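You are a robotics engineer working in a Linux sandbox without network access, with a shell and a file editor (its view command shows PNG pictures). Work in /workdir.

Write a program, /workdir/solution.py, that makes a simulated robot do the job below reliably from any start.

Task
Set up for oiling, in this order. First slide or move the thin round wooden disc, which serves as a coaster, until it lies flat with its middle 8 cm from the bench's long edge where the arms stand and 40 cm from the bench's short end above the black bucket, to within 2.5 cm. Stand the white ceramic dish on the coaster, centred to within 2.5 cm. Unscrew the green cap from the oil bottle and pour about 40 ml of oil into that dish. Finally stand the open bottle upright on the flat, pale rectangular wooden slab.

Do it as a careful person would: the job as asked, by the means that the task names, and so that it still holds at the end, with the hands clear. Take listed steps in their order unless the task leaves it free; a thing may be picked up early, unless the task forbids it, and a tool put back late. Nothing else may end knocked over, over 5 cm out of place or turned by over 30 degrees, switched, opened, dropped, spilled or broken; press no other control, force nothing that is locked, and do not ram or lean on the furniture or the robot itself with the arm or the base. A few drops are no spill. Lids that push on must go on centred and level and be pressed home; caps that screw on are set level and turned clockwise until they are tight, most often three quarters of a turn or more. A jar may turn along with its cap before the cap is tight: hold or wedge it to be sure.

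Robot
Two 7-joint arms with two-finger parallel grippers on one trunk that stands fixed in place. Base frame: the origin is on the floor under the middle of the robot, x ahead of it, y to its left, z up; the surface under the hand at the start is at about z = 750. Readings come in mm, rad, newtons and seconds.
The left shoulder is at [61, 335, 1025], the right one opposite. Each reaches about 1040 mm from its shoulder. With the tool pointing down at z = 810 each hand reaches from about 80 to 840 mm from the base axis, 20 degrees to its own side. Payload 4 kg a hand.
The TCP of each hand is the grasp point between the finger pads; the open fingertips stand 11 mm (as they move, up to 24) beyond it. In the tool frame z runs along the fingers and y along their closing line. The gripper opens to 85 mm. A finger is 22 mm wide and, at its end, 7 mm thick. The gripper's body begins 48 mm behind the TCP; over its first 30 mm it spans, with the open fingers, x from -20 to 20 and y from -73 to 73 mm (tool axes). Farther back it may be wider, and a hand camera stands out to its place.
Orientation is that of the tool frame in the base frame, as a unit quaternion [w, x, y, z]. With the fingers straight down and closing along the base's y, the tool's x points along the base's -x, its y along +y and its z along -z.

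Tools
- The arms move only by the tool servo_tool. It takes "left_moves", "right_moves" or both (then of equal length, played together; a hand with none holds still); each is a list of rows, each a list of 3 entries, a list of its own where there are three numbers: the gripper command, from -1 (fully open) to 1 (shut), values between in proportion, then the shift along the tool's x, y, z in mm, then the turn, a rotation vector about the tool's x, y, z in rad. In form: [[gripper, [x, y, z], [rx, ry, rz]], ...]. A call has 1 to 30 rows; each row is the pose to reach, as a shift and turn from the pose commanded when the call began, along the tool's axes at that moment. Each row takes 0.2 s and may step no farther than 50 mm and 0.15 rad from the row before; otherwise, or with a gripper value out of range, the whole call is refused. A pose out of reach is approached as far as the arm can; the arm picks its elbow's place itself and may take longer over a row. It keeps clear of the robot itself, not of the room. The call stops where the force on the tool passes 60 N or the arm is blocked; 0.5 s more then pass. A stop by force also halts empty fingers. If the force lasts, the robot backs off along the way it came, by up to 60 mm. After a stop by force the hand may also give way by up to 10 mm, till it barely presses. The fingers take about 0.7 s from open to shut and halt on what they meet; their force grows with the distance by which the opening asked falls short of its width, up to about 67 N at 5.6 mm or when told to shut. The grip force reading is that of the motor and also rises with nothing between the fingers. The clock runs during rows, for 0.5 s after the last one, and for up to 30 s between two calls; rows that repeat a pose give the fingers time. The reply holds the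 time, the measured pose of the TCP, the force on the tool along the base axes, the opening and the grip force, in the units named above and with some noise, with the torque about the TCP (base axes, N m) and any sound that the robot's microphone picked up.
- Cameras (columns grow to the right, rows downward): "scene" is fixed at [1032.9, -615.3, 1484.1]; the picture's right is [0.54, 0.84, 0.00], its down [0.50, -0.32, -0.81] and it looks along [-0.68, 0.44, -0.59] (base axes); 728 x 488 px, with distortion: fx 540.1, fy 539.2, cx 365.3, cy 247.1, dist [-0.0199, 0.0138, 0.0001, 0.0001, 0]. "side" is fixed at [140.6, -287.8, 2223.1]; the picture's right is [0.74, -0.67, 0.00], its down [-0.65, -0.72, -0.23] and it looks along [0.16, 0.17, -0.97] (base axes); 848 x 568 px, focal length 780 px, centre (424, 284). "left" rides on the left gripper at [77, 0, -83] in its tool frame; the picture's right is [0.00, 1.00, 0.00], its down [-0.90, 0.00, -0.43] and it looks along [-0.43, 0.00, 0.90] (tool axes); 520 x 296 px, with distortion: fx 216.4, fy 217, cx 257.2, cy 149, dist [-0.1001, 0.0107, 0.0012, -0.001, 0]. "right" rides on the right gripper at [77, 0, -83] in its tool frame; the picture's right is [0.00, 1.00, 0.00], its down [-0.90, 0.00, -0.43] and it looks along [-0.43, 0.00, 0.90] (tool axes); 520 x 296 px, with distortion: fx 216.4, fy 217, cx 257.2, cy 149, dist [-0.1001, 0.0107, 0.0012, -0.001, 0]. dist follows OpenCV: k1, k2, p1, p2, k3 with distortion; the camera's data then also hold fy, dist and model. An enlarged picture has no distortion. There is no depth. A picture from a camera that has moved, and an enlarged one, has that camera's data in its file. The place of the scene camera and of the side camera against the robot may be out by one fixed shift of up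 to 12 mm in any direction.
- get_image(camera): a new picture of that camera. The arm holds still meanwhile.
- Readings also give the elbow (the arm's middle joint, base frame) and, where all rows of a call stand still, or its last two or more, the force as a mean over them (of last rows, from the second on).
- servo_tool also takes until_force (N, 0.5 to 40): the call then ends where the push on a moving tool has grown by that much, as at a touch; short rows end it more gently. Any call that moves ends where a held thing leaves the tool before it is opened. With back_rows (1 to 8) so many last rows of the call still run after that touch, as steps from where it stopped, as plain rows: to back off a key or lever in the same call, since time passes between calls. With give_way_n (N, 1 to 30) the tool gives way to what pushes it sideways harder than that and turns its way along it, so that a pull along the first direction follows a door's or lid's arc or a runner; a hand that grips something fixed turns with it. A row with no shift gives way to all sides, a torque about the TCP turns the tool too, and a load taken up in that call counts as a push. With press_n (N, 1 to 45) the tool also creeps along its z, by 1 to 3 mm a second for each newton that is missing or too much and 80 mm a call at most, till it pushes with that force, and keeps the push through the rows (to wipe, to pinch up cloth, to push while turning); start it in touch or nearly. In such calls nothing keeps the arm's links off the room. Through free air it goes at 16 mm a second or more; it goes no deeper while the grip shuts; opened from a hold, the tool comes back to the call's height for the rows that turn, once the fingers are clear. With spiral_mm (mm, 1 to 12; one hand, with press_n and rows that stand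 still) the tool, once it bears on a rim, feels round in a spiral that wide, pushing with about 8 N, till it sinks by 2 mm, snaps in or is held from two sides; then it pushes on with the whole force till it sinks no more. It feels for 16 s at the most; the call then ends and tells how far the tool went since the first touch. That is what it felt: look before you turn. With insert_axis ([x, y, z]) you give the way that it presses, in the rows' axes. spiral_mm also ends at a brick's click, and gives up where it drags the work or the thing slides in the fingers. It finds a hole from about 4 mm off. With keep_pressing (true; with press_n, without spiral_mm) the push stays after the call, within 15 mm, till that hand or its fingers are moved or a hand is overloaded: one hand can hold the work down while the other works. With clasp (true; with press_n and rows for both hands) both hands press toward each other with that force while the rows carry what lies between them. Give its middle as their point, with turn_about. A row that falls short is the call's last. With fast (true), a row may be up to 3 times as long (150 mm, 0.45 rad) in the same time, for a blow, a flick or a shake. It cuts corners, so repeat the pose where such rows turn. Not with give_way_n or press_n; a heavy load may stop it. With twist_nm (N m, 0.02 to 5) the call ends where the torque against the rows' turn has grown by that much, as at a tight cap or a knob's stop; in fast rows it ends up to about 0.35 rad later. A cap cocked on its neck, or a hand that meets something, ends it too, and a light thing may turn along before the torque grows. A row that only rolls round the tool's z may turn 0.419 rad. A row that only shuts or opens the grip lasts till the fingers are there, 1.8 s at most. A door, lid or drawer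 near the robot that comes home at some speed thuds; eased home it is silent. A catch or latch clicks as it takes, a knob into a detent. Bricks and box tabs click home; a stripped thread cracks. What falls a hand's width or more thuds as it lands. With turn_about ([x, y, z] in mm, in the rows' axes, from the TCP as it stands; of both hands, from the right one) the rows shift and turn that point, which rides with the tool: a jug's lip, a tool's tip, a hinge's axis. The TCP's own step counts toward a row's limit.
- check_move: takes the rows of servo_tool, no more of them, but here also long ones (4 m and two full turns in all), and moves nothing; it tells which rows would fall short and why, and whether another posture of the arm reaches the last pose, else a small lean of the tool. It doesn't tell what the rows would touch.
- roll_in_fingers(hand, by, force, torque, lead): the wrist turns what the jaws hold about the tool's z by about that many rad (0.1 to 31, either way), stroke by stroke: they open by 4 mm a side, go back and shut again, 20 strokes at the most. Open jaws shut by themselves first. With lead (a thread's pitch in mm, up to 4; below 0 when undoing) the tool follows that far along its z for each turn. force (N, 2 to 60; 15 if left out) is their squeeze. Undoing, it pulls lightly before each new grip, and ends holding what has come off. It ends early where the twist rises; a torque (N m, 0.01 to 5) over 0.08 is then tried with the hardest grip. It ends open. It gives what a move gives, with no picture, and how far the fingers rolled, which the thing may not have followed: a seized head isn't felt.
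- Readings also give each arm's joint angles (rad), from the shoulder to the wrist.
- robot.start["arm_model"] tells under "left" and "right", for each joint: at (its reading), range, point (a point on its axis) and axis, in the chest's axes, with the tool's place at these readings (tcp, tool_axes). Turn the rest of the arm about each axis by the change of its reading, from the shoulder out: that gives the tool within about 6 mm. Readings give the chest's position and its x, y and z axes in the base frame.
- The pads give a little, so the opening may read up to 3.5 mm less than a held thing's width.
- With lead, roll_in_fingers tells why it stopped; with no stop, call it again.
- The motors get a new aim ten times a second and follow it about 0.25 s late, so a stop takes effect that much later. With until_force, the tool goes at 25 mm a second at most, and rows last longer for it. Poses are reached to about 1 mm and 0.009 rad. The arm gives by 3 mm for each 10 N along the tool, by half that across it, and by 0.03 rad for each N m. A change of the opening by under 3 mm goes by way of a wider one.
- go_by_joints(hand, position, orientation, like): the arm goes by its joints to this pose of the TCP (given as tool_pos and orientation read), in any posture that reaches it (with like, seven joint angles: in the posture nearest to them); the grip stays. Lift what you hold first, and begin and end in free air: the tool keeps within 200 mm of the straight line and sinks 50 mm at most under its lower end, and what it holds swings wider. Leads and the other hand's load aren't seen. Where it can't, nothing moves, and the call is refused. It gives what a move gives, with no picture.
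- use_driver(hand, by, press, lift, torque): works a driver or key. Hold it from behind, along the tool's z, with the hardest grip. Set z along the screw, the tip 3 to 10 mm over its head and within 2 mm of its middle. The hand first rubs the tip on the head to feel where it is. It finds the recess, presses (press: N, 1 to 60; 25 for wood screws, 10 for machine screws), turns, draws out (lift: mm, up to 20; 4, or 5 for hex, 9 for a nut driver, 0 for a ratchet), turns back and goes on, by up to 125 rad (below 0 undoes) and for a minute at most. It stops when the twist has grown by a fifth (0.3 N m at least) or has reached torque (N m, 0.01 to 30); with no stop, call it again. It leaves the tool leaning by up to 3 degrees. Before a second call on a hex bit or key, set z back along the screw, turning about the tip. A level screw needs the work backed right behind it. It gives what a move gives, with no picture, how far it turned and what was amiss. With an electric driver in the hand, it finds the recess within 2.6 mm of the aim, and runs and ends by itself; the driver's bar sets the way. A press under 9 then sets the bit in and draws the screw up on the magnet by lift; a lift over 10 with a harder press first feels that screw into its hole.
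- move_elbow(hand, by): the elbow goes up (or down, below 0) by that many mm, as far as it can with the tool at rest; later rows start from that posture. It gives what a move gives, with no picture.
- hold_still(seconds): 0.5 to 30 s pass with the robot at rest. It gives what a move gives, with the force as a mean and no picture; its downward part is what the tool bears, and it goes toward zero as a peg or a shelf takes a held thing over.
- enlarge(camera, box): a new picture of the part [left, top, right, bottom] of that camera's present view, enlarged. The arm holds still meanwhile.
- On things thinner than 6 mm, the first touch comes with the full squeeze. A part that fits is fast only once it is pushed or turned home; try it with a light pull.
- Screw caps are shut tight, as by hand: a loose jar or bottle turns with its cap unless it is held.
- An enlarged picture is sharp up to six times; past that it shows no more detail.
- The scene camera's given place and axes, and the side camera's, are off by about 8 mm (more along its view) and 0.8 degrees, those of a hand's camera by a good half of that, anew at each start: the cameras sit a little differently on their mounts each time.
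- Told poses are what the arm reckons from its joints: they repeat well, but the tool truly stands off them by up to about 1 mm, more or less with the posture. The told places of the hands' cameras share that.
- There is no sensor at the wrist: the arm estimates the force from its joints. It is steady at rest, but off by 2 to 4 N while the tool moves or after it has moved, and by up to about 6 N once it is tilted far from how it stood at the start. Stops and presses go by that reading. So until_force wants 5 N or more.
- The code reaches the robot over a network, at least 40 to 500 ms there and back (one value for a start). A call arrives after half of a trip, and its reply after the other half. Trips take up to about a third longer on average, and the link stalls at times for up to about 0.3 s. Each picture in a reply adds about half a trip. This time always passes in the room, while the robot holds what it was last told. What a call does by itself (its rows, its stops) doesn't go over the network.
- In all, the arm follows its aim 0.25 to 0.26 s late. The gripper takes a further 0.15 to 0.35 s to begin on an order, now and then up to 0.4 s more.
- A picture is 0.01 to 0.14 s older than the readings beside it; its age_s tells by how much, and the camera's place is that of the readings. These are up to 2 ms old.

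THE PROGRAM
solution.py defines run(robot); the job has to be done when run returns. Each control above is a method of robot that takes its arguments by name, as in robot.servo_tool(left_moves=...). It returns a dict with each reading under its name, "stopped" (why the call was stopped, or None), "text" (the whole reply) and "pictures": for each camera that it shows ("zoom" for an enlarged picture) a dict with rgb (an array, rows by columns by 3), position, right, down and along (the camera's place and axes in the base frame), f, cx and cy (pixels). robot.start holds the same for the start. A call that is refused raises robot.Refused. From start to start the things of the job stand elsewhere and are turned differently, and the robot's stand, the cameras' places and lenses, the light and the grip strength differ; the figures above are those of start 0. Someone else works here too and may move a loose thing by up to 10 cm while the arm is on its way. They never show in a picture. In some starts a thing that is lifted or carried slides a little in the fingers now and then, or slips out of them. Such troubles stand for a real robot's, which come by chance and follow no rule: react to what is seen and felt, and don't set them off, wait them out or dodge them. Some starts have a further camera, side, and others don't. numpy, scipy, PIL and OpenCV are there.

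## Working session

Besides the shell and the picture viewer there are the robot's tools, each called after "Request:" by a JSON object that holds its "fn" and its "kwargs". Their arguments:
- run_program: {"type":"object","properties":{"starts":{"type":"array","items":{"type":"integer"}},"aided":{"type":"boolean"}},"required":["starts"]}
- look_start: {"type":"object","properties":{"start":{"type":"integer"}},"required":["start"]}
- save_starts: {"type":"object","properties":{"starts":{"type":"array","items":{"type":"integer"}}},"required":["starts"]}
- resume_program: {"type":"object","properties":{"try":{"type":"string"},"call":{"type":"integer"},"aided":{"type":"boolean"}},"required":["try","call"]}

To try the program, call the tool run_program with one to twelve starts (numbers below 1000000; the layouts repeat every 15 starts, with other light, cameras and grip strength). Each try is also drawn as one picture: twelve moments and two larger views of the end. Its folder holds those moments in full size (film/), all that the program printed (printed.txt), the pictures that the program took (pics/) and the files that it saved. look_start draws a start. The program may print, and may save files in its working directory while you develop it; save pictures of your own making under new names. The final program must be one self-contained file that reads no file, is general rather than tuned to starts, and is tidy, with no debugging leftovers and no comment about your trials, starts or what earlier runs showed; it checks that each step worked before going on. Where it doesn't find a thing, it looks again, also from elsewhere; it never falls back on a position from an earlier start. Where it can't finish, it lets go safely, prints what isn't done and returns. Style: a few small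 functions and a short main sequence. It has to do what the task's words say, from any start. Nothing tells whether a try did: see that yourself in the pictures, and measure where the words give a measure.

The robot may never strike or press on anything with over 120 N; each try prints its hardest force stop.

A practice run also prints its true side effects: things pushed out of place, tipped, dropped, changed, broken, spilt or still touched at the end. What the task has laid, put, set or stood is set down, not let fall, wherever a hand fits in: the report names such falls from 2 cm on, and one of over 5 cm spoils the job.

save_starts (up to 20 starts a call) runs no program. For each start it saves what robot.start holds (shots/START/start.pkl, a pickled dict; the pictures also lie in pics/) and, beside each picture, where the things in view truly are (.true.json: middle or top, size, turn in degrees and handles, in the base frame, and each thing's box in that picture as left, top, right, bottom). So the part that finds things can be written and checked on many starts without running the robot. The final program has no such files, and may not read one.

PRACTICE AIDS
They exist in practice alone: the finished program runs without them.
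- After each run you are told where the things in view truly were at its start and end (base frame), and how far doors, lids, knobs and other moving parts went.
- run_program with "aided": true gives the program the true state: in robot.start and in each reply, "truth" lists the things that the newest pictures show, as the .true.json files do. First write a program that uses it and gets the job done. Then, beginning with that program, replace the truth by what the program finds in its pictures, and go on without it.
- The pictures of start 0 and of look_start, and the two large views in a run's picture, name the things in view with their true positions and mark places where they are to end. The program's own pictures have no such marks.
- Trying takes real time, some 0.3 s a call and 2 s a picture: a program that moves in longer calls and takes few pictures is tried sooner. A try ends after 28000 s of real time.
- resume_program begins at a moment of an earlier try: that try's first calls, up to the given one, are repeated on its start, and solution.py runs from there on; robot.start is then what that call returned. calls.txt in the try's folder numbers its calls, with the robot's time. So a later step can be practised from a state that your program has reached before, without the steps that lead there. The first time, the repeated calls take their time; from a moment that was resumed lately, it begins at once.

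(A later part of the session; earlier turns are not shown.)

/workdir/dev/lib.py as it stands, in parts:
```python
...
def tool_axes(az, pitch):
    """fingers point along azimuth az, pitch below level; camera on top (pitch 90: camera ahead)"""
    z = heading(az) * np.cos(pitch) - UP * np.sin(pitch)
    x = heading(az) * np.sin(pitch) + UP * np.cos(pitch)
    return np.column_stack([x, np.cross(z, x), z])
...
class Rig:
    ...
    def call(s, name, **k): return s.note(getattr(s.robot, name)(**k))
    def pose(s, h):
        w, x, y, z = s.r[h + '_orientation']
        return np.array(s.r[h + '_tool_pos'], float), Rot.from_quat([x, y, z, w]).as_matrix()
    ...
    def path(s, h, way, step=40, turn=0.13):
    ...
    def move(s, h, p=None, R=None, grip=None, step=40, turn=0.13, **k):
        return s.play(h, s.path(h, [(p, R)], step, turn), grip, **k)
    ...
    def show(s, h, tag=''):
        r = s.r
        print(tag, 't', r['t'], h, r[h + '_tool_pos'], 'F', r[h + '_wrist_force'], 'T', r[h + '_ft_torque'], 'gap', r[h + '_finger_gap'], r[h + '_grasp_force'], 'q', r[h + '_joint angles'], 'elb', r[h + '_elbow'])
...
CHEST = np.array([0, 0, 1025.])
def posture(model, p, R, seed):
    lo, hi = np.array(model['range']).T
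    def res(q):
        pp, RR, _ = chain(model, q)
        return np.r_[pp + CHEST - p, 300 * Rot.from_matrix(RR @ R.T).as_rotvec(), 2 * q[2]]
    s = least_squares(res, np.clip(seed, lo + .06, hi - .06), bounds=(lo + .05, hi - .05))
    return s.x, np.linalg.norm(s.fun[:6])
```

View /workdir/my/m.png

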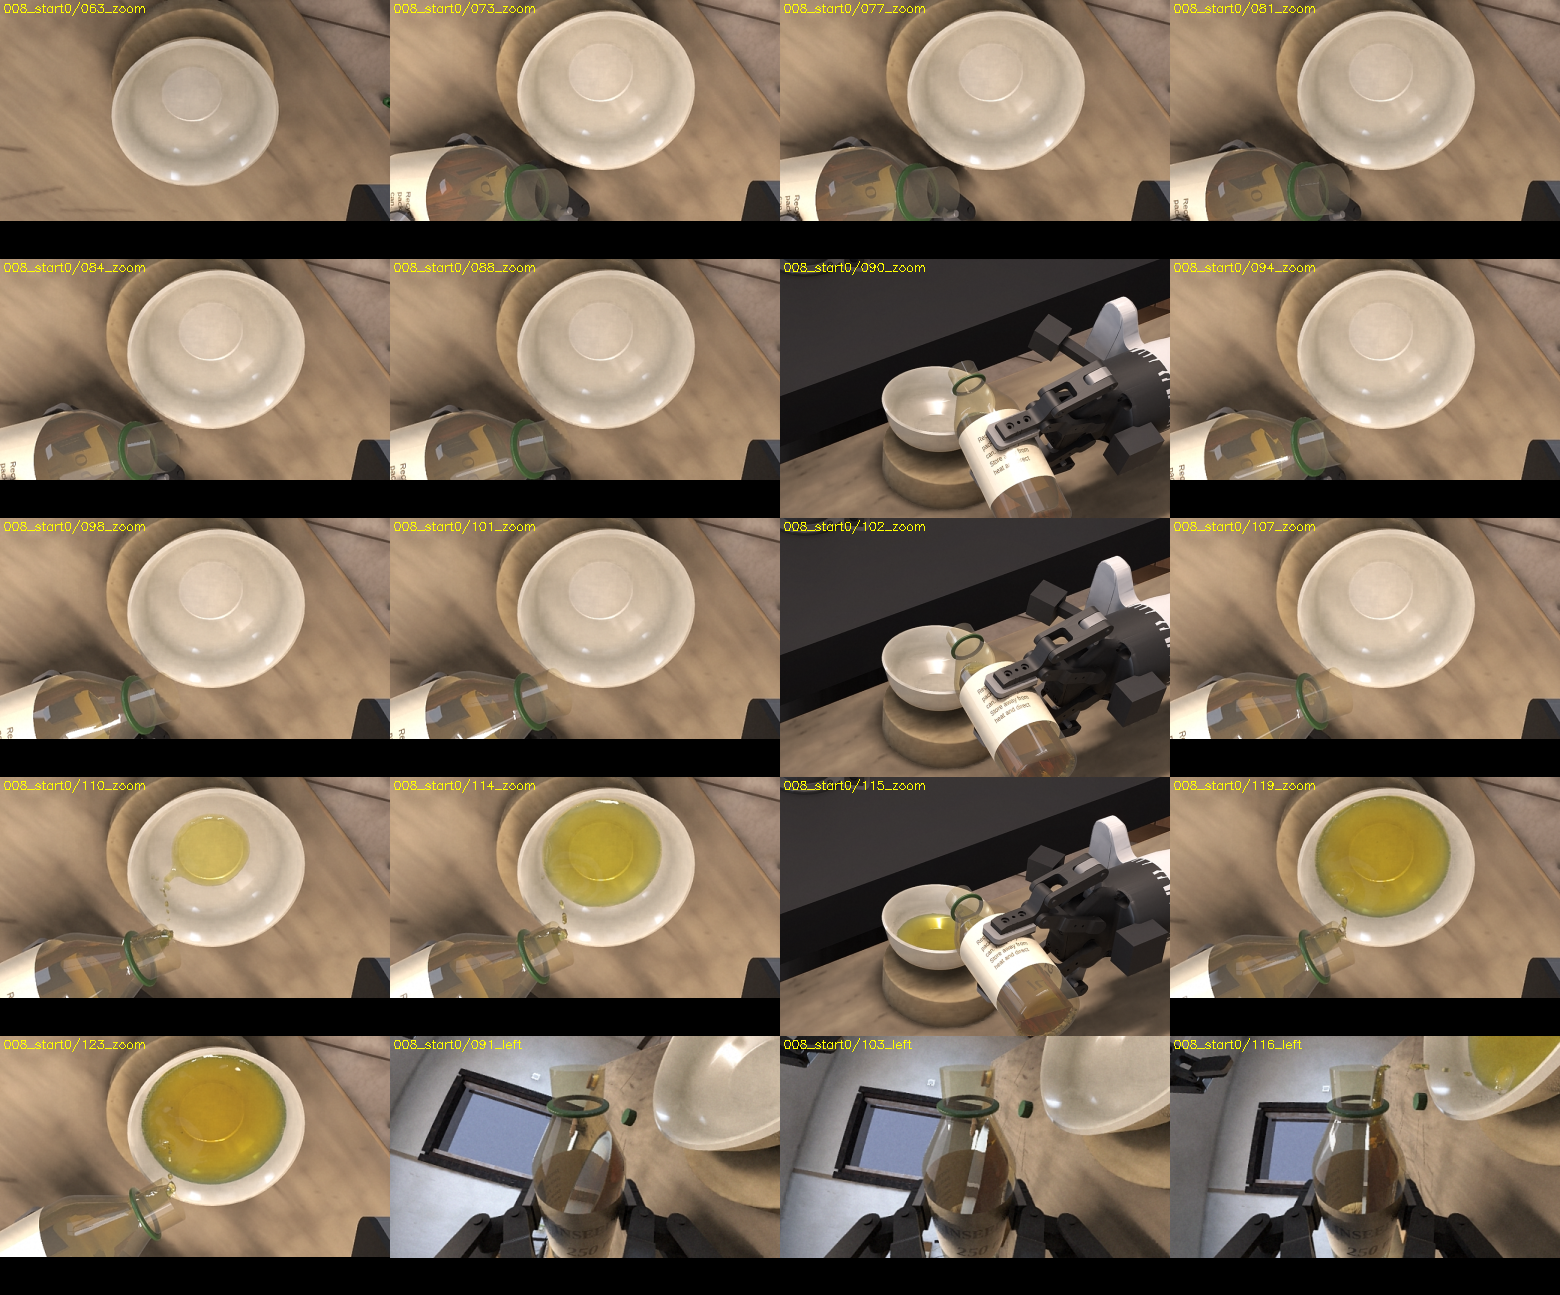

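```bash
cd /workdir; cat > /tmp/c.py <<'E'
import numpy as np
prof=np.array([[28,0],[28,108],[13,137],[12.5,158]]); h=np.linspace(0,158,160); r=np.interp(h,prof[:,1],prof[:,0])
def clear(t,hl,back):
    t=np.radians(t); ax=np.array([np.sin(t),np.cos(t)]); n=np.array([np.cos(t),-np.sin(t)])
    lip=np.array([-back,hl]); P=lip+np.outer(h-158,ax)+np.outer(r-12,n)
    d=np.linalg.norm(P-[-50,0],axis=1); i=d.argmin(); return round(d[i]*np.sign((np.array([-50,0])-P[i])@n),1)
W=[(0,120,90),(20,100,60),(40,70,30),(55,55,15),(90,30,15)]
print('old path, bottle-to-rim clearance',[(t,clear(t,np.interp(t,*np.array(W).T[[0,1]]),np.interp(t,*np.array(W).T[[0,2]]))) for t in range(0,91,10)])
print('new path',[(t,clear(t,52+83*np.cos(np.radians(t))-12*np.sin(np.radians(t)),np.interp(t,[0,50],[100,10]))) for t in range(0,101,10)])
E
python3 /tmp/c.py
cat >> dev/lib.py <<'E'

def quat(R): x, y, z, w = Rot.from_matrix(R).as_quat(); return [float(w), float(x), float(y), float(z)]
def best_posture(model, p, R):
    lo, hi = np.array(model['range']).T
    w = p - R[:, 2] * 309 - CHEST - model['point'][1]
    j1 = np.arctan2(w[1], w[0]) * model['axis'][0][2]
    out = []
    for j5, j6, j7 in [(0, 1, 0), (0, 1, 2.4), (0, 1, -2.4), (0, -1, 0), (2, -1.3, 0), (-2, -1.3, 0)]:
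        q, e = posture(model, p, R, [j1, .8, 0, 1.6, j5, j6, j7])
        out.append((e + np.sum((q[[2, 4, 5, 6]] / hi[[2, 4, 5, 6]]) ** 4), e, q))
    return min(out, key=lambda o: o[0])[1:]
def goto(g, h, p, R):
    e, q = best_posture(g.robot.start['arm_model'][h], np.asarray(p, float), R)
    return g.call('go_by_joints', hand=h, position=[float(v) for v in p], orientation=quat(R), like=q.tolist())
E
cat > solution.py <<'E'
import sys; sys.path.insert(0, '/workdir/dev')
from lib import *
import pickle, time
def run(robot):
    g = Rig(robot); views = []; t0 = time.time()
    def keep(c, pic): views.append(dict(pic, cam=c, tool=g.pose(c) if c in ('left', 'right') else None))
    for c, pic in robot.start['pictures'].items(): keep(c, pic)
    for h, s, spots in (('left', 1, [(470, 40, 1080, -90, 90), (680, 130, 1080, 0, 65), (380, 230, 1060, 0, 80)]),
                        ('right', -1, [(480, -120, 1080, 90, 90), (600, -250, 1080, 0, 65), (380, -330, 1060, 0, 80)])):
        if h == 'left': g.move('right', [380, -380, 1100])
        else: g.move('left', [330, 400, 1100])
        for x, y, z, az, pitch in spots:
            goto(g, h, [x, y, z], tool_axes(np.radians(az), np.radians(pitch))); g.show(h)
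            keep(h, g.call('get_image', camera=h)['pictures'][h])
    pickle.dump((views, g.truth), open('views.pkl', 'wb')); print('real', time.time() - t0)
E
```

```text
old path, bottle-to-rim clearance [(0, np.float64(24.0)), (10, np.float64(27.7)), (20, np.float64(27.6)), (30, np.float64(22.2)), (40, np.float64(13.7)), (50, np.float64(10.7)), (60, np.float64(11.0)), (70, np.float64(13.9)), (80, np.float64(17.1)), (90, np.float64(19.3))]
new path [(0, np.float64(34.0)), (10, np.float64(38.4)), (20, np.float64(40.2)), (30, np.float64(39.5)), (40, np.float64(36.5)), (50, np.float64(32.0)), (60, np.float64(36.0)), (70, np.float64(35.3)), (80, np.float64(30.9)), (90, np.float64(26.0)), (100, np.float64(21.4))]
```

Request:
{"fn": "run_program", "kwargs": {"starts": [0,4,10], "aided": true}}

```text
start 0: the program ran to its end; ended at 37 s after 14 calls; force stops 0; side effects: none; picture: runs/009_start0/film.png
truly, at the start (base frame, mm): thin plinth middle [413.0, -517.0, 765.0], turned 1.0 degrees; carving bench top [610.0, -350.0, 750.0], turned -90.0 degrees; oil dish middle [571.0, 83.0, 771.0], turned 153.0 degrees; oil bottle middle [395.0, 248.0, 829.0], turned -162.0 degrees; square plinth middle [607.0, -265.0, 762.0], turned 89.0 degrees; oil bottle cap middle [395.0, 248.0, 903.0], turned -162.0 degrees; wax cake middle [590.0, 210.0, 759.0], turned -90.0 degrees; paint brush middle [690.0, 280.0, 757.0], turned 0.0 degrees
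truly, at the end (base frame, mm): thin plinth middle [413.0, -517.0, 765.0], turned 1.0 degrees; carving bench top [610.0, -350.0, 750.0], turned -90.0 degrees; oil dish middle [571.0, 83.0, 771.0], turned 153.0 degrees; oil bottle middle [395.0, 248.0, 829.0], turned -162.0 degrees; square plinth middle [607.0, -265.0, 762.0], turned 89.0 degrees; oil bottle cap middle [395.0, 248.0, 903.0], turned -162.0 degrees; sanding block middle [620.0, -420.0, 766.0], turned -82.0 degrees
 t 8.2 left [470.6, 39.7, 1079.6] F [0.2, 1.7, 0.7] T [-0.18, -0.01, -0.14] gap 85.1 0.0 q [0.592, 0.468, -0.031, 1.141, 0.01, 1.536, 0.951] elb [220.0, 229.2, 1401.0]
 t 14.1 left [679.2, 130.1, 1080.0] F [-1.3, 0.5, 1.1] T [-0.12, -0.05, -0.04] gap 85.1 0.0 q [0.396, 0.534, 0.017, 1.121, 0.173, 1.086, -0.435] elb [260.1, 252.0, 1386.9]
 t 17.8 left [379.6, 230.3, 1060.4] F [1.2, -1.0, 1.4] T [0.07, 0.26, 0.01] gap 85.1 0.0 q [0.33, -0.049, -0.024, 1.876, 0.068, 1.148, -0.377] elb [41.9, 342.0, 1445.2]
 t 27.7 right [480.2, -120.0, 1079.9] F [-1.2, -0.6, 0.2] T [0.09, -0.36, -0.03] gap 85.1 0.1 q [0.44, 0.382, -0.031, 1.272, 0.012, 1.487, 1.103] elb [203.9, -268.1, 1415.1]
 t 33.5 right [600.3, -250.4, 1080.2] F [-1.2, -1.9, 0.5] T [0.37, -0.29, 0.0] gap 85.1 0.1 q [0.185, 0.265, -0.005, 1.531, 0.101, 0.916, -0.234] elb [170.0, -315.0, 1430.8]
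 t 36.4 right [379.6, -329.7, 1060.4] F [-1.3, -0.1, 1.0] T [0.13, -0.25, -0.04] gap 85.1 0.1 q [0.044, -0.093, 0.042, 1.916, 0.007, 1.143, -0.005] elb [21.0, -337.0, 1443.8]
real 47.82392883300781

start 4: the program ran to its end; ended at 32 s after 14 calls; force stops 0; side effects: none; picture: runs/009_start4/film.png
truly, at the start (base frame, mm): thin plinth middle [401.0, -170.0, 765.0], turned -135.0 degrees; carving bench top [660.0, -350.0, 750.0], turned -90.0 degrees; oil dish middle [911.0, 177.0, 771.0], turned 120.0 degrees; oil bottle middle [373.0, 288.0, 829.0], turned -113.0 degrees; square plinth middle [560.0, -4.0, 762.0], turned -166.0 degrees; oil bottle cap middle [373.0, 288.0, 903.0], turned -113.0 degrees; wax cake middle [640.0, 210.0, 759.0], turned -90.0 degrees; paint brush middle [740.0, 280.0, 757.0], turned 0.0 degrees
truly, at the end (base frame, mm): thin plinth middle [401.0, -170.0, 765.0], turned -135.0 degrees; carving bench top [660.0, -350.0, 750.0], turned -90.0 degrees; oil dish middle [911.0, 177.0, 771.0], turned 120.0 degrees; oil bottle middle [373.0, 288.0, 829.0], turned -113.0 degrees; square plinth middle [560.0, -4.0, 762.0], turned -166.0 degrees; oil bottle cap middle [373.0, 288.0, 903.0], turned -113.0 degrees; sanding block middle [670.0, -420.0, 766.0], turned -82.0 degrees
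 t 7.5 left [470.0, 39.7, 1079.9] F [-0.6, -0.9, -0.1] T [0.24, -0.15, -0.01] gap 85.2 0.0 q [0.604, 0.463, -0.019, 1.145, 0.01, 1.532, 0.944] elb [218.1, 227.8, 1401.0]
 t 12.8 left [680.3, 129.7, 1080.1] F [-0.5, 0.0, -3.2] T [0.2, -0.13, -0.01] gap 85.2 0.1 q [0.387, 0.536, 0.003, 1.117, 0.176, 1.086, -0.438] elb [261.2, 254.0, 1386.3]
 t 15.9 left [379.7, 230.1, 1060.3] F [0.6, -0.9, -0.8] T [0.37, 0.01, -0.03] gap 85.2 0.1 q [0.316, -0.049, -0.033, 1.878, 0.061, 1.147, -0.37] elb [42.0, 342.1, 1444.9]
 t 25.0 right [480.5, -120.4, 1079.8] F [0.1, -0.2, 0.6] T [0.22, -0.05, -0.19] gap 85.2 0.1 q [0.436, 0.382, -0.037, 1.271, 0.014, 1.489, 1.103] elb [203.9, -269.2, 1415.0]
 t 30.0 right [600.3, -250.4, 1080.1] F [-0.3, -0.2, 2.4] T [-0.02, 0.21, 0.09] gap 85.2 0.0 q [0.192, 0.267, 0.007, 1.529, 0.091, 0.92, -0.223] elb [170.0, -314.1, 1431.1]
 t 32.1 right [379.9, -330.3, 1060.4] F [0.1, -0.2, 1.1] T [0.06, 0.14, 0.12] gap 85.2 0.2 q [0.058, -0.098, 0.056, 1.922, 0.009, 1.136, -0.005] elb [19.8, -337.9, 1444.1]
real 43.32676076889038

start 10: the program ran to its end; ended at 32 s after 14 calls; force stops 0; side effects: none; picture: runs/009_start10/film.png
truly, at the start (base frame, mm): thin plinth middle [539.0, -325.0, 765.0], turned -55.0 degrees; carving bench top [560.0, -400.0, 750.0], turned -90.0 degrees; oil dish middle [866.0, 208.0, 771.0], turned -165.0 degrees; oil bottle middle [473.0, -68.0, 829.0], turned 59.0 degrees; square plinth middle [591.0, -19.0, 762.0], turned 175.0 degrees; oil bottle cap middle [473.0, -68.0, 903.0], turned 59.0 degrees; pale torso blank middle [714.0, -291.0, 782.0], turned 96.0 degrees; sanding block middle [570.0, -470.0, 766.0], turned -82.0 degrees; wax cake middle [540.0, 160.0, 759.0], turned -90.0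 degrees; paint brush middle [640.0, 230.0, 757.0], turned 0.0 degrees; small torso blank middle [761.0, -139.0, 778.0], turned 74.0 degrees; sandpaper sheet middle [690.0, -480.0, 750.0], its own corners [[648.0, -436.0, 750.0], [634.0, -504.0, 750.0], [732.0, -525.0, 750.0], [746.0, -456.0, 750.0]], 100% lying open
truly, at the end (base frame, mm): thin plinth middle [539.0, -325.0, 765.0], turned -55.0 degrees; carving bench top [560.0, -400.0, 750.0], turned -90.0 degrees; oil dish middle [866.0, 208.0, 771.0], turned -165.0 degrees; oil bottle middle [473.0, -68.0, 829.0], turned 59.0 degrees; square plinth middle [591.0, -19.0, 762.0], turned 175.0 degrees; oil bottle cap middle [473.0, -68.0, 903.0], turned 59.0 degrees; sanding block middle [570.0, -470.0, 766.0], turned -82.0 degrees; pale torso blank middle [714.0, -291.0, 782.0], turned 96.0 degrees
 t 6.9 left [469.7, 40.3, 1080.6] F [0.2, 0.4, 0.2] T [0.06, -0.03, -0.07] gap 85.1 0.1 q [0.59, 0.463, -0.037, 1.145, 0.014, 1.532, 0.946] elb [218.9, 229.9, 1402.0]
 t 12.4 left [680.2, 130.2, 1080.6] F [0.3, -0.2, -1.5] T [0.12, -0.15, -0.13] gap 85.1 0.0 q [0.403, 0.538, 0.03, 1.115, 0.166, 1.089, -0.429] elb [260.0, 251.1, 1386.0]
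 t 15.8 left [379.3, 230.4, 1060.3] F [1.6, -0.1, -1.0] T [0.05, -0.01, -0.02] gap 85.1 0.1 q [0.34, -0.051, -0.012, 1.88, 0.063, 1.147, -0.37] elb [42.0, 341.9, 1445.1]
 t 23.9 right [480.1, -119.7, 1080.2] F [-1.3, 2.4, 0.5] T [-0.35, -0.21, -0.06] gap 85.1 0.1 q [0.443, 0.379, -0.028, 1.274, 0.01, 1.484, 1.1] elb [202.8, -268.2, 1416.2]
 t 29.2 right [599.9, -249.8, 1080.3] F [0.3, 1.5, 0.2] T [-0.31, 0.25, -0.23] gap 85.1 0.0 q [0.199, 0.265, 0.012, 1.529, 0.094, 0.92, -0.223] elb [169.0, -313.2, 1431.0]
 t 31.5 right [379.3, -329.6, 1060.2] F [-0.5, -0.3, 1.6] T [0.18, -0.02, -0.09] gap 85.1 0.2 q [0.063, -0.096, 0.056, 1.92, 0.01, 1.138, -0.009] elb [20.0, -337.9, 1444.0]
real 43.48895239830017
```

```bash
cd /workdir; cat > dev/vis.py <<'E'
import numpy as np, cv2
from scipy.spatial.transform import Rotation as Rot
from scipy.optimize import least_squares
from scipy import ndimage
BENCH = 750.
class View:
    def __init__(s, pic, name, tool=None):
        s.name, s.tool, s.rgb = name, tool, np.asarray(pic['rgb'])
        s.told = np.array(pic['position'], float), np.column_stack([pic['right'], pic['down'], pic['along']])
        s.focal = np.array([pic['f'], pic.get('fy', pic['f'])]); s.middle = np.array([pic['cx'], pic['cy']])
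        s.dist = pic.get('dist', np.zeros(5)); s.mount(np.zeros(6))
    def mount(s, error):
        p, R = s.told
        s.place, s.axes = p + R @ error[:3], R @ Rot.from_rotvec(error[3:] / 500).as_matrix()
    def project(s, P):
        c = (P - s.place) @ s.axes
        z = np.maximum(c[..., 2], 1e-3); x, y = c[..., 0] / z, c[..., 1] / z
        r = np.minimum(x * x + y * y, 4); k1, k2, p1, p2, k3 = s.dist
        k = 1 + r * (k1 + r * (k2 + r * k3))
        return np.stack([x * k + 2 * p1 * x * y + p2 * (r + 2 * x * x), y * k + p1 * (r + 2 * y * y) + 2 * p2 * x * y], -1) * s.focal + s.middle
    def ray(s, uv):
        K = np.array([[s.focal[0], 0, s.middle[0]], [0, s.focal[1], s.middle[1]], [0, 0, 1]])
        xy = cv2.undistortPointsIter(np.float64(uv).reshape(-1, 1, 2), K, np.float64(s.dist), None, None, (3, 30, 1e-9))[:, 0]
        return np.c_[xy, np.ones(len(xy))]
    def sees(s, P, uv):
        h, w = s.rgb.shape[:2]
        ok = (uv[..., 0] > 1) & (uv[..., 0] < w - 2) & (uv[..., 1] > 1) & (uv[..., 1] < h - 2) & ((P - s.place) @ s.axes[:, 2] > 20)
        if s.tool is not None:
            p, R = s.tool[:2]; c = (s.place - p) @ R; d = (P - s.place) @ R
            t = (c[0] - 16) / np.maximum(-d[..., 0], 1e-6)
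            y, z = np.abs(c[1] + t * d[..., 1]), c[2] + t * d[..., 2]
            ok &= ~((t < 1) & (y < 85) & ((z < -42) | ((z < 14) & (y > 30))))
        return ok
    def sample(s, P):
        uv = s.project(P); ok = s.sees(P, uv)
        return cv2.remap(s.rgb.astype(np.float32), np.clip(uv, -9, 9999).astype(np.float32), None, cv2.INTER_LINEAR), ok
def grid(x0, x1, y0, y1, step, z):
    x, y = np.meshgrid(np.arange(x0, x1, step), np.arange(y0, y1, step), indexing='ij')
    return np.dstack([x, y, np.full(x.shape, float(z))])
def load(f):
    import pickle
    vs, truth = pickle.load(open(f, 'rb'))
    return [View(v, v['cam'], v['tool']) for v in vs], truth
E
cat > /tmp/o.py <<'E'
import sys; sys.path.insert(0,'dev')
from vis import *
vs,T=load('runs/009_start4/views.pkl')
G=grid(100,1100,-800,500,2.5,750); ims=[]
for v in vs:
    a,ok=v.sample(G); a[~ok]*=0.3; ims.append(a[...,::-1].astype(np.uint8))
ims=ims[:1]+ims[2:]
cv2.imwrite('my/m.png',np.vstack([np.hstack(ims[i:i+3]) for i in (0,3,6)]))
E
python3 /tmp/o.py
```

```text
(no output)
```

View /workdir/my/m.png

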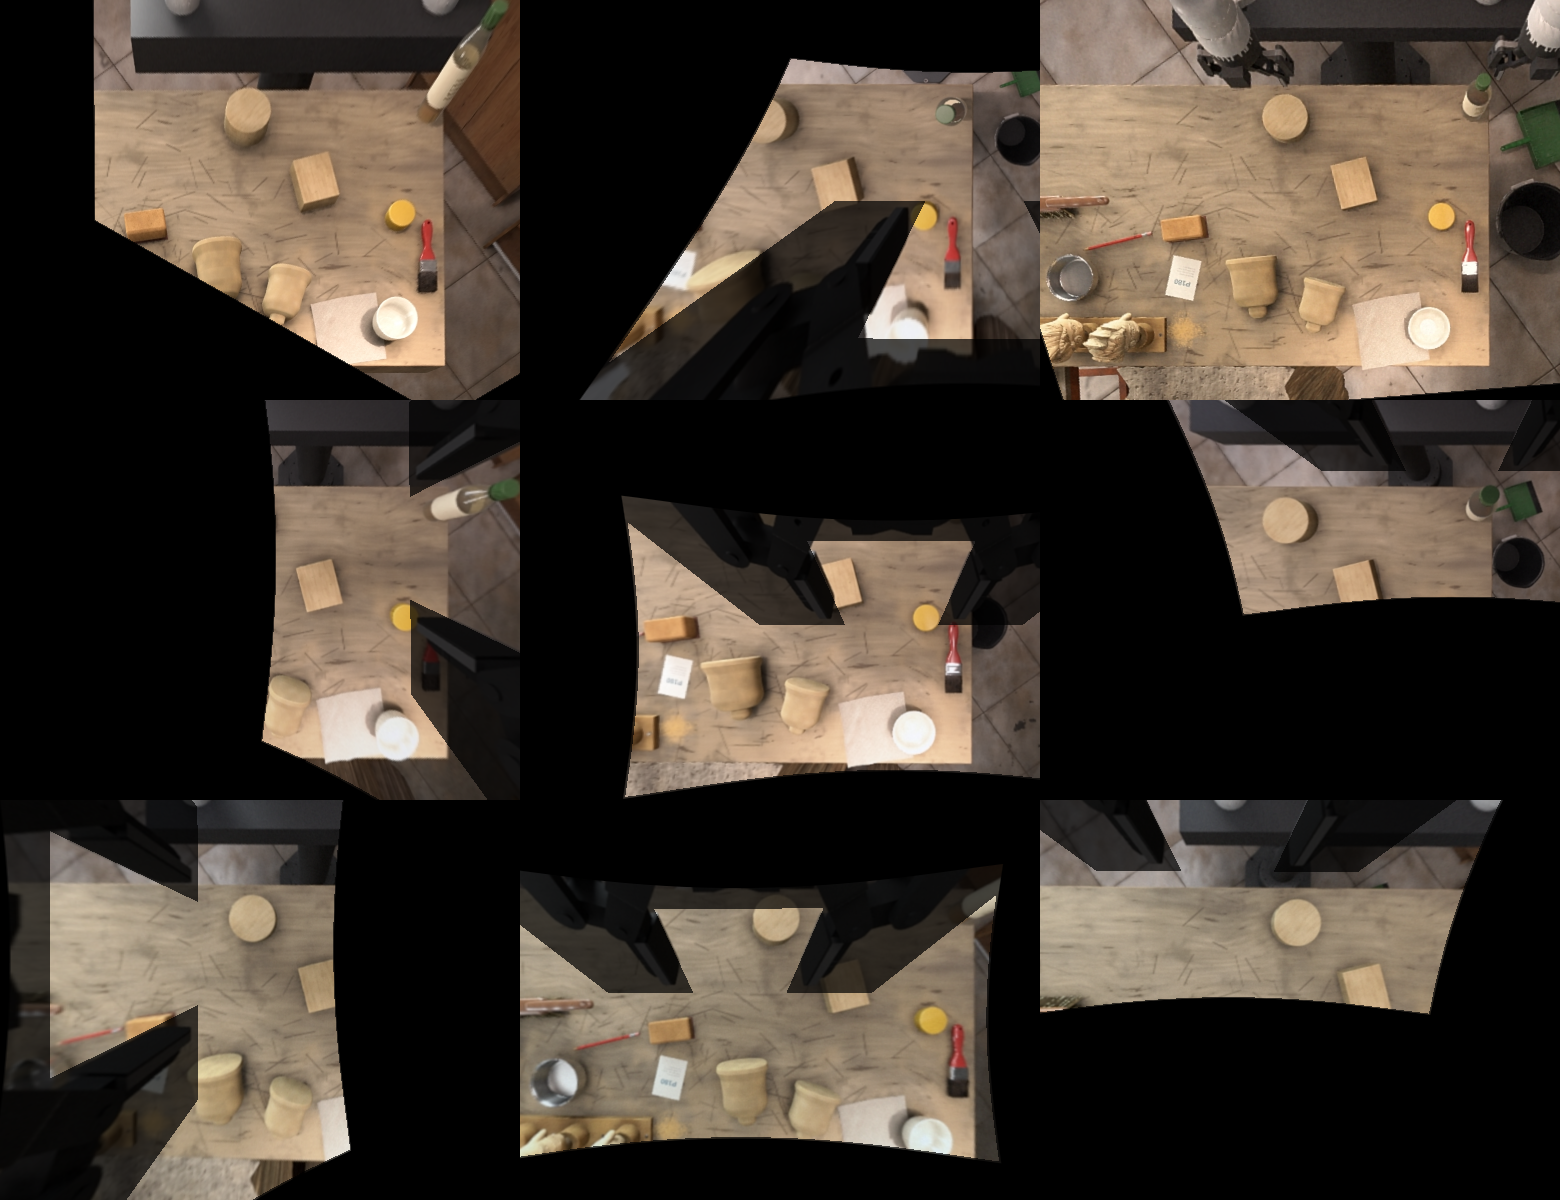

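```bash
cd /workdir; cat >> dev/vis.py <<'E'

def grain(view, G):
    rgb, ok = view.sample(G)
    light = np.log(rgb.mean(2) + 10)
    fine = cv2.GaussianBlur(light, (0, 0), 0.8) - cv2.GaussianBlur(light, (0, 0), 4)
    return np.tanh(fine / 0.05), ndimage.binary_erosion(ok, iterations=4)

def grain_matches(a, b, G, reach, half=14):
    (fa, oka), (fb, okb) = a, b
    both = ndimage.minimum_filter(oka & okb, 2 * half + 1, mode='constant')
    m = half + reach
    both[:m] = both[-m:] = both[:, :m] = both[:, -m:] = False
    out = []
    spots = cv2.goodFeaturesToTrack(fa, 120, 0.01, 14, mask=both.astype(np.uint8), blockSize=15) if both.any() else None
    for j, i in ([] if spots is None else spots[:, 0].astype(int)):
        c = cv2.matchTemplate(fb[i - m:i + m + 1, j - m:j + m + 1], fa[i - half:i + half + 1, j - half:j + half + 1], cv2.TM_CCOEFF_NORMED)
        k, l = np.unravel_index(c.argmax(), c.shape)
        if c[k, l] > 0.6 and 0 < k < 2 * reach and 0 < l < 2 * reach:
            peak = lambda u, v, w: 0.5 * (u - w) / (u - 2 * v + w - 1e-9)
            shift = np.array([k - reach + peak(*c[k - 1:k + 2, l]), l - reach + peak(*c[k, l - 1:l + 2]), 0])
            out.append([G[i, j], G[i, j] + shift * (G[1, 0, 0] - G[0, 0, 0])])
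    return np.reshape(out, (-1, 2, 3))

def on_plane(view, rays, z):
    d = rays @ view.axes.T
    return view.place + d * ((z - view.place[2]) / d[:, 2:])

def calibrate(views, verbose=False):
    names = sorted({v.name for v in views})
    G = grid(180, 1060, -800, 460, 2, BENCH)
    x = np.zeros(6 * len(names))
    prior = np.repeat([4. if n in ('left', 'right') else 8. for n in names], 6)
    for reach, scales in ((14, (6, 3, 1.5)), (3, (1, 0.7))):
        maps = [grain(v, G) for v in views]; pairs = []
        for i, a in enumerate(views):
            for j, b in enumerate(views[:i]):
                m = grain_matches(maps[i], maps[j], G, reach)
                if len(m): pairs.append((a, a.ray(a.project(m[:, 0])), b, b.ray(b.project(m[:, 1]))))
        def misfit(x):
            for v in views: v.mount(x.reshape(-1, 6)[names.index(v.name)])
            return np.concatenate([(on_plane(a, ra, BENCH) - on_plane(b, rb, BENCH))[:, :2] for a, ra, b, rb in pairs])
        for s in scales:
            for _ in range(2):
                w = 1 / (1 + np.sum(misfit(x) ** 2, 1, keepdims=True) / s ** 2)
                x = least_squares(lambda x: np.r_[(misfit(x) * w).ravel(), x / prior], x, max_nfev=3).x
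        r = np.linalg.norm(misfit(x), axis=1)
        if verbose: print(len(r), 'inliers', (r < 1.5).sum(), 'median', np.median(r[r < 3]).round(2))
    return dict(zip(names, x.reshape(-1, 6)))
E
cat > /tmp/o.py <<'E'
import sys,time; sys.path.insert(0,'dev')
from vis import *
np.set_printoptions(precision=1,suppress=True)
for s in (0,4,10):
    vs,T=load(f'runs/009_start{s}/views.pkl'); t=time.time()
    print(calibrate(vs,True), time.time()-t)
    hv=[v for v in vs if v.name in('left','right')]
    for v in hv: v.mount(np.zeros(6))
    print(calibrate(hv,True))
E
python3 /tmp/o.py
```

```text
2656 inliers 1417 median 0.87
1994 inliers 1415 median 0.71
{'left': array([ 3.7, -1.1, -6.4,  0.3, -0.8,  1.6]), 'right': array([ 3.4,  2.5,  6.1, -4. , -1.9, -1.4]), 'scene': array([ 1.5, -0.4,  8.4,  3.9,  1.4, -1.6]), 'side': array([ 7.2, -1.2, -2.3,  1.2, -0.5,  0.6])} 3.8703103065490723
1793 inliers 1121 median 0.85
1540 inliers 1122 median 0.65
{'left': array([ 3.7, -1.1, -6.4,  0.2, -0.8,  1.6]), 'right': array([ 3.4,  2.8,  6.2, -3.7, -1.9, -1.4])}
2733 inliers 1531 median 0.77
2136 inliers 1663 median 0.64
{'left': array([  1.3,   4.2, -10.1,  -1.5,   0.1,  -1.7]), 'right': array([-2.2,  2.1, -3.4, -5.6,  4.6, -4.4]), 'scene': array([13.5, -6.2,  4.7,  2.1, -0.2,  1.3]), 'side': array([ 7.8,  0.8,  6.5,  0.9,  1.2, -0. ])} 3.7043423652648926
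1559 inliers 854 median 0.85
1151 inliers 887 median 0.74
{'left': array([  1.3,   4.2, -10.2,  -1.5,   0.1,  -1.7]), 'right': array([-2.2,  2.2, -3.4, -5.6,  4.6, -4.3])}
2761 inliers 1756 median 0.67
2150 inliers 1709 median 0.5
{'left': array([-2.4,  0.5, -1.7,  0.3, -2.5, -0.4]), 'right': array([ 2.2,  3.1, -2.1,  1.7,  2.8,  3.6]), 'scene': array([-8. , -4.6, 13. ,  0.7,  3. ,  3.4]), 'side': array([ 2.8, -7. ,  4.1,  0.7, -2.7,  4.8])} 3.81919264793396
1590 inliers 1018 median 0.74
1269 inliers 983 median 0.55
{'left': array([-2.3,  0.6, -1.7,  0.3, -2.5, -0.5]), 'right': array([ 2.1,  3.1, -2.1,  1.7,  2.9,  3.6])}
```

```bash
cd /workdir; cat > solution.py <<'E'
import sys; sys.path.insert(0, '/workdir/dev')
from lib import *
import pickle, time, json
def run(robot):
    g = Rig(robot); views = []; t0 = time.time(); first = dict(g.truth)
    def keep(c, pic): views.append(dict(pic, cam=c, tool=g.pose(c) if c in ('left', 'right') else None))
    for c, pic in robot.start['pictures'].items(): keep(c, pic)
    for h, s, spots in (('left', 1, [(470, 0, 1130, -90, 90), (700, 130, 1130, 0, 65), (420, 200, 1150, 0, 72)]),
                        ('right', -1, [(480, -150, 1130, 90, 90), (660, -250, 1130, 0, 65), (420, -330, 1150, 0, 72)])):
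        if h == 'left': g.move('right', [380, -380, 1100])
        else: g.move('left', [330, 400, 1150])
        for x, y, z, az, pitch in spots:
            goto(g, h, [x, y, z], tool_axes(np.radians(az), np.radians(pitch)))
            keep(h, g.call('get_image', camera=h)['pictures'][h])
    pickle.dump((views, g.truth), open('views.pkl', 'wb'))
    for n in first:
        if 'centre' in first[n] and np.abs(np.subtract(first[n]['centre'], g.truth[n]['centre'])).max() > 2: print('MOVED', n, first[n]['centre'], g.truth[n]['centre'])
E
```

```text
(no output)
```

Request:
{"fn": "run_program", "kwargs": {"starts": [1,2,3,5,6,7,8,9,11,12,13,14], "aided": true}}

```text
start 1: the program ran to its end; ended at 32 s after 14 calls; force stops 0; side effects: none; picture: runs/010_start1/film.png
truly, at the start (base frame, mm): thin plinth middle [645.0, -180.0, 765.0], turned 179.0 degrees; carving bench top [710.0, -300.0, 750.0], turned -90.0 degrees; oil dish middle [755.0, 152.0, 771.0], turned 81.0 degrees; oil bottle middle [607.0, 110.0, 829.0], turned -107.0 degrees; square plinth middle [564.0, -35.0, 762.0], turned -87.0 degrees; oil bottle cap middle [607.0, 110.0, 903.0], turned -107.0 degrees; wax cake middle [690.0, 260.0, 759.0], turned -90.0 degrees; paint brush middle [790.0, 330.0, 757.0], turned 0.0 degrees
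truly, at the end (base frame, mm): thin plinth middle [645.0, -180.0, 765.0], turned 179.0 degrees; carving bench top [710.0, -300.0, 750.0], turned -90.0 degrees; oil dish middle [755.0, 152.0, 771.0], turned 81.0 degrees; oil bottle middle [607.0, 110.0, 829.0], turned -107.0 degrees; square plinth middle [564.0, -35.0, 762.0], turned -87.0 degrees

start 2: the program ran to its end; ended at 32 s after 14 calls; force stops 0; side effects: none; picture: runs/010_start2/film.png
truly, at the start (base frame, mm): thin plinth middle [482.0, -348.0, 765.0], turned -108.0 degrees; carving bench top [660.0, -250.0, 750.0], turned -90.0 degrees; oil dish middle [744.0, 277.0, 771.0], turned -95.0 degrees; oil bottle middle [378.0, 198.0, 829.0], turned -177.0 degrees; square plinth middle [652.0, -146.0, 762.0], turned -64.0 degrees; oil bottle cap middle [378.0, 198.0, 903.0], turned -177.0 degrees; sanding block middle [670.0, -320.0, 766.0], turned -82.0 degrees; pale torso blank middle [814.0, -141.0, 782.0], turned 96.0 degrees; sandpaper sheet middle [790.0, -330.0, 750.0], its own corners [[748.0, -286.0, 750.0], [734.0, -354.0, 750.0], [832.0, -375.0, 750.0], [846.0, -306.0, 750.0]], 100% lying open; pencil middle [700.0, -490.0, 754.0], turned -76.0 degrees
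truly, at the end (base frame, mm): thin plinth middle [482.0, -348.0, 765.0], turned -108.0 degrees; carving bench top [660.0, -250.0, 750.0], turned -90.0 degrees; oil dish middle [744.0, 277.0, 771.0], turned -95.0 degrees; oil bottle middle [378.0, 198.0, 829.0], turned -177.0 degrees; square plinth middle [652.0, -146.0, 762.0], turned -64.0 degrees; oil bottle cap middle [378.0, 198.0, 903.0], turned -177.0 degrees

start 3: the program ran to its end; ended at 33 s after 14 calls; force stops 0; side effects: none; picture: runs/010_start3/film.png
truly, at the start (base frame, mm): thin plinth middle [530.0, -105.0, 765.0], turned -165.0 degrees; carving bench top [660.0, -250.0, 750.0], turned -90.0 degrees; oil dish middle [701.0, 76.0, 771.0], turned -34.0 degrees; oil bottle middle [409.0, 370.0, 829.0], turned -91.0 degrees; square plinth middle [535.0, 63.0, 762.0], turned 66.0 degrees; oil bottle cap middle [409.0, 370.0, 903.0], turned -91.0 degrees; wax cake middle [640.0, 310.0, 759.0], turned -90.0 degrees; sanding block middle [670.0, -320.0, 766.0], turned -82.0 degrees; pale torso blank middle [814.0, -141.0, 782.0], turned 96.0 degrees
truly, at the end (base frame, mm): thin plinth middle [530.0, -105.0, 765.0], turned -165.0 degrees; carving bench top [660.0, -250.0, 750.0], turned -90.0 degrees; oil dish middle [701.0, 76.0, 771.0], turned -34.0 degrees; oil bottle middle [409.0, 370.0, 829.0], turned -91.0 degrees; square plinth middle [535.0, 63.0, 762.0], turned 66.0 degrees; oil bottle cap middle [409.0, 370.0, 903.0], turned -91.0 degrees

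start 5: the program ran to its end; ended at 31 s after 14 calls; force stops 0; side effects: none; picture: runs/010_start5/film.png
truly, at the start (base frame, mm): thin plinth middle [432.0, -415.0, 765.0], turned -28.0 degrees; carving bench top [660.0, -350.0, 750.0], turned -90.0 degrees; oil dish middle [580.0, 93.0, 771.0], turned -45.0 degrees; oil bottle middle [454.0, 124.0, 829.0], turned 118.0 degrees; square plinth middle [645.0, -167.0, 762.0], turned -130.0 degrees; oil bottle cap middle [454.0, 124.0, 903.0], turned 118.0 degrees; sanding block middle [670.0, -420.0, 766.0], turned -82.0 degrees; wax cake middle [640.0, 210.0, 759.0], turned -90.0 degrees; pale torso blank middle [814.0, -241.0, 782.0], turned 96.0 degrees
truly, at the end (base frame, mm): thin plinth middle [432.0, -415.0, 765.0], turned -28.0 degrees; carving bench top [660.0, -350.0, 750.0], turned -90.0 degrees; oil dish middle [580.0, 93.0, 771.0], turned -45.0 degrees; oil bottle middle [454.0, 124.0, 829.0], turned 118.0 degrees; square plinth middle [645.0, -167.0, 762.0], turned -130.0 degrees; oil bottle cap middle [454.0, 124.0, 903.0], turned 118.0 degrees

start 6: the program ran to its end; ended at 32 s after 14 calls; force stops 0; side effects: none; picture: runs/010_start6/film.png
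truly, at the start (base frame, mm): thin plinth middle [528.0, -404.0, 765.0], turned -149.0 degrees; carving bench top [660.0, -350.0, 750.0], turned -90.0 degrees; oil dish middle [659.0, 104.0, 771.0], turned 5.0 degrees; oil bottle middle [593.0, 302.0, 829.0], turned 23.0 degrees; square plinth middle [591.0, -126.0, 762.0], turned 121.0 degrees; oil bottle cap middle [593.0, 302.0, 903.0], turned 23.0 degrees; wax cake middle [640.0, 210.0, 759.0], turned -90.0 degrees
truly, at the end (base frame, mm): thin plinth middle [528.0, -404.0, 765.0], turned -149.0 degrees; carving bench top [660.0, -350.0, 750.0], turned -90.0 degrees; oil dish middle [659.0, 104.0, 771.0], turned 5.0 degrees; oil bottle middle [593.0, 302.0, 829.0], turned 23.0 degrees; square plinth middle [591.0, -126.0, 762.0], turned 121.0 degrees; oil bottle cap middle [593.0, 302.0, 903.0], turned 23.0 degrees

start 7: the program ran to its end; ended at 34 s after 14 calls; force stops 0; side effects: none; picture: runs/010_start7/film.png
truly, at the start (base frame, mm): thin plinth middle [432.0, -437.0, 765.0], turned 136.0 degrees; carving bench top [610.0, -300.0, 750.0], turned -90.0 degrees; oil dish middle [563.0, 95.0, 771.0], turned 9.0 degrees; oil bottle middle [328.0, 254.0, 829.0], turned 130.0 degrees; square plinth middle [581.0, -149.0, 762.0], turned 1.0 degrees; oil bottle cap middle [328.0, 254.0, 903.0], turned 130.0 degrees; wax cake middle [590.0, 260.0, 759.0], turned -90.0 degrees; sanding block middle [620.0, -370.0, 766.0], turned -82.0 degrees; pale torso blank middle [764.0, -191.0, 782.0], turned 96.0 degrees; paint brush middle [690.0, 330.0, 757.0], turned 0.0 degrees; sandpaper sheet middle [740.0, -380.0, 750.0], its own corners [[698.0, -335.0, 750.0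], [684.0, -404.0, 750.0], [782.0, -425.0, 750.0], [796.0, -356.0, 750.0]], 100% lying open; small torso blank middle [811.0, -38.0, 778.0], turned 74.0 degrees
truly, at the end (base frame, mm): thin plinth middle [432.0, -437.0, 765.0], turned 136.0 degrees; carving bench top [610.0, -300.0, 750.0], turned -90.0 degrees; oil dish middle [563.0, 95.0, 771.0], turned 9.0 degrees; oil bottle middle [328.0, 254.0, 829.0], turned 130.0 degrees; square plinth middle [581.0, -149.0, 762.0], turned 1.0 degrees; oil bottle cap middle [328.0, 254.0, 903.0], turned 130.0 degrees; sanding block middle [620.0, -370.0, 766.0], turned -82.0 degrees

start 8: the program ran to its end; ended at 33 s after 14 calls; force stops 0; side effects: none; picture: runs/010_start8/film.png
truly, at the start (base frame, mm): thin plinth middle [594.0, -233.0, 765.0], turned 118.0 degrees; carving bench top [710.0, -300.0, 750.0], turned -90.0 degrees; oil dish middle [873.0, 222.0, 771.0], turned -88.0 degrees; oil bottle middle [598.0, 255.0, 829.0], turned 179.0 degrees; square plinth middle [646.0, 86.0, 762.0], turned -54.0 degrees; oil bottle cap middle [598.0, 255.0, 903.0], turned 179.0 degrees; wax cake middle [690.0, 260.0, 759.0], turned -90.0 degrees; paint brush middle [790.0, 330.0, 757.0], turned 0.0 degrees
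truly, at the end (base frame, mm): thin plinth middle [594.0, -233.0, 765.0], turned 118.0 degrees; carving bench top [710.0, -300.0, 750.0], turned -90.0 degrees; oil dish middle [873.0, 222.0, 771.0], turned -88.0 degrees; oil bottle middle [598.0, 255.0, 829.0], turned 179.0 degrees; square plinth middle [646.0, 86.0, 762.0], turned -54.0 degrees; oil bottle cap middle [598.0, 255.0, 903.0], turned 179.0 degrees

start 9: the program ran to its end; ended at 32 s after 14 calls; force stops 0; side effects: none; picture: runs/010_start9/film.png
truly, at the start (base frame, mm): thin plinth middle [532.0, -437.0, 765.0], turned 32.0 degrees; carving bench top [660.0, -350.0, 750.0], turned -90.0 degrees; oil dish middle [937.0, 237.0, 771.0], turned -178.0 degrees; oil bottle middle [362.0, 254.0, 829.0], turned 95.0 degrees; square plinth middle [638.0, -36.0, 762.0], turned 151.0 degrees; oil bottle cap middle [362.0, 254.0, 903.0], turned 95.0 degrees; wax cake middle [640.0, 210.0, 759.0], turned -90.0 degrees
truly, at the end (base frame, mm): thin plinth middle [532.0, -437.0, 765.0], turned 32.0 degrees; carving bench top [660.0, -350.0, 750.0], turned -90.0 degrees; oil dish middle [937.0, 237.0, 771.0], turned -178.0 degrees; oil bottle middle [362.0, 254.0, 829.0], turned 95.0 degrees; square plinth middle [638.0, -36.0, 762.0], turned 151.0 degrees; oil bottle cap middle [362.0, 254.0, 903.0], turned 95.0 degrees

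start 11: the program ran to its end; ended at 38 s after 14 calls; force stops 0; side effects: none; picture: runs/010_start11/film.png
truly, at the start (base frame, mm): thin plinth middle [470.0, -213.0, 765.0], turned 166.0 degrees; carving bench top [710.0, -300.0, 750.0], turned -90.0 degrees; oil dish middle [941.0, 253.0, 771.0], turned -180.0 degrees; oil bottle middle [434.0, 316.0, 829.0], turned 160.0 degrees; square plinth middle [755.0, 143.0, 762.0], turned 135.0 degrees; oil bottle cap middle [434.0, 316.0, 903.0], turned 160.0 degrees
truly, at the end (base frame, mm): thin plinth middle [470.0, -213.0, 765.0], turned 166.0 degrees; carving bench top [710.0, -300.0, 750.0], turned -90.0 degrees; oil dish middle [941.0, 253.0, 771.0], turned -180.0 degrees; oil bottle middle [434.0, 316.0, 829.0], turned 160.0 degrees; square plinth middle [755.0, 143.0, 762.0], turned 135.0 degrees; oil bottle cap middle [434.0, 316.0, 903.0], turned 160.0 degrees

start 12: the program ran to its end; ended at 35 s after 14 calls; force stops 0; side effects: none; picture: runs/010_start12/film.png
truly, at the start (base frame, mm): thin plinth middle [542.0, -428.0, 765.0], turned 86.0 degrees; carving bench top [710.0, -300.0, 750.0], turned -90.0 degrees; oil dish middle [830.0, 146.0, 771.0], turned 72.0 degrees; oil bottle middle [534.0, 259.0, 829.0], turned 98.0 degrees; square plinth middle [632.0, -66.0, 762.0], turned 18.0 degrees; oil bottle cap middle [534.0, 259.0, 903.0], turned 98.0 degrees; sanding block middle [720.0, -370.0, 766.0], turned -82.0 degrees; pale torso blank middle [864.0, -191.0, 782.0], turned 96.0 degrees
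truly, at the end (base frame, mm): thin plinth middle [542.0, -428.0, 765.0], turned 86.0 degrees; carving bench top [710.0, -300.0, 750.0], turned -90.0 degrees; oil dish middle [830.0, 146.0, 771.0], turned 72.0 degrees; oil bottle middle [534.0, 259.0, 829.0], turned 98.0 degrees; square plinth middle [632.0, -66.0, 762.0], turned 18.0 degrees; oil bottle cap middle [534.0, 259.0, 903.0], turned 98.0 degrees

start 13: the program ran to its end; ended at 34 s after 14 calls; force stops 0; side effects: none; picture: runs/010_start13/film.png
truly, at the start (base frame, mm): thin plinth middle [547.0, -57.0, 765.0], turned -96.0 degrees; carving bench top [710.0, -350.0, 750.0], turned -90.0 degrees; oil dish middle [694.0, 84.0, 771.0], turned -179.0 degrees; oil bottle middle [794.0, 67.0, 829.0], turned -109.0 degrees; square plinth middle [662.0, -244.0, 762.0], turned -95.0 degrees; oil bottle cap middle [794.0, 67.0, 903.0], turned -109.0 degrees; wax cake middle [690.0, 210.0, 759.0], turned -90.0 degrees
truly, at the end (base frame, mm): thin plinth middle [547.0, -57.0, 765.0], turned -96.0 degrees; carving bench top [710.0, -350.0, 750.0], turned -90.0 degrees; oil dish middle [694.0, 84.0, 771.0], turned -179.0 degrees; oil bottle middle [794.0, 67.0, 829.0], turned -109.0 degrees; square plinth middle [662.0, -244.0, 762.0], turned -95.0 degrees

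start 14: the program ran to its end; ended at 37 s after 14 calls; force stops 0; side effects: none; picture: runs/010_start14/film.png
truly, at the start (base frame, mm): thin plinth middle [345.0, -258.0, 765.0], turned -131.0 degrees; carving bench top [610.0, -350.0, 750.0], turned -90.0 degrees; oil dish middle [578.0, 75.0, 771.0], turned 74.0 degrees; oil bottle middle [350.0, 235.0, 829.0], turned 64.0 degrees; square plinth middle [589.0, -159.0, 762.0], turned -36.0 degrees; oil bottle cap middle [350.0, 235.0, 903.0], turned 64.0 degrees; pale torso blank middle [764.0, -241.0, 782.0], turned 96.0 degrees; sanding block middle [620.0, -420.0, 766.0], turned -82.0 degrees; wax cake middle [590.0, 210.0, 759.0], turned -90.0 degrees; small torso blank middle [811.0, -89.0, 778.0], turned 74.0 degrees; sandpaper sheet middle [740.0, -430.0, 750.0], its own corners [[698.0, -386.0, 750.0], [684.0, -454.0, 750.0], [782.0, -475.0, 750.0], [796.0, -406.0, 750.0]], 100% lying open
truly, at the end (base frame, mm): thin plinth middle [345.0, -258.0, 765.0], turned -131.0 degrees; carving bench top [610.0, -350.0, 750.0], turned -90.0 degrees; oil dish middle [578.0, 75.0, 771.0], turned 74.0 degrees; oil bottle middle [350.0, 235.0, 829.0], turned 64.0 degrees; square plinth middle [589.0, -159.0, 762.0], turned -36.0 degrees; oil bottle cap middle [350.0, 235.0, 903.0], turned 64.0 degrees; sanding block middle [620.0, -420.0, 766.0], turned -82.0 degrees
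```

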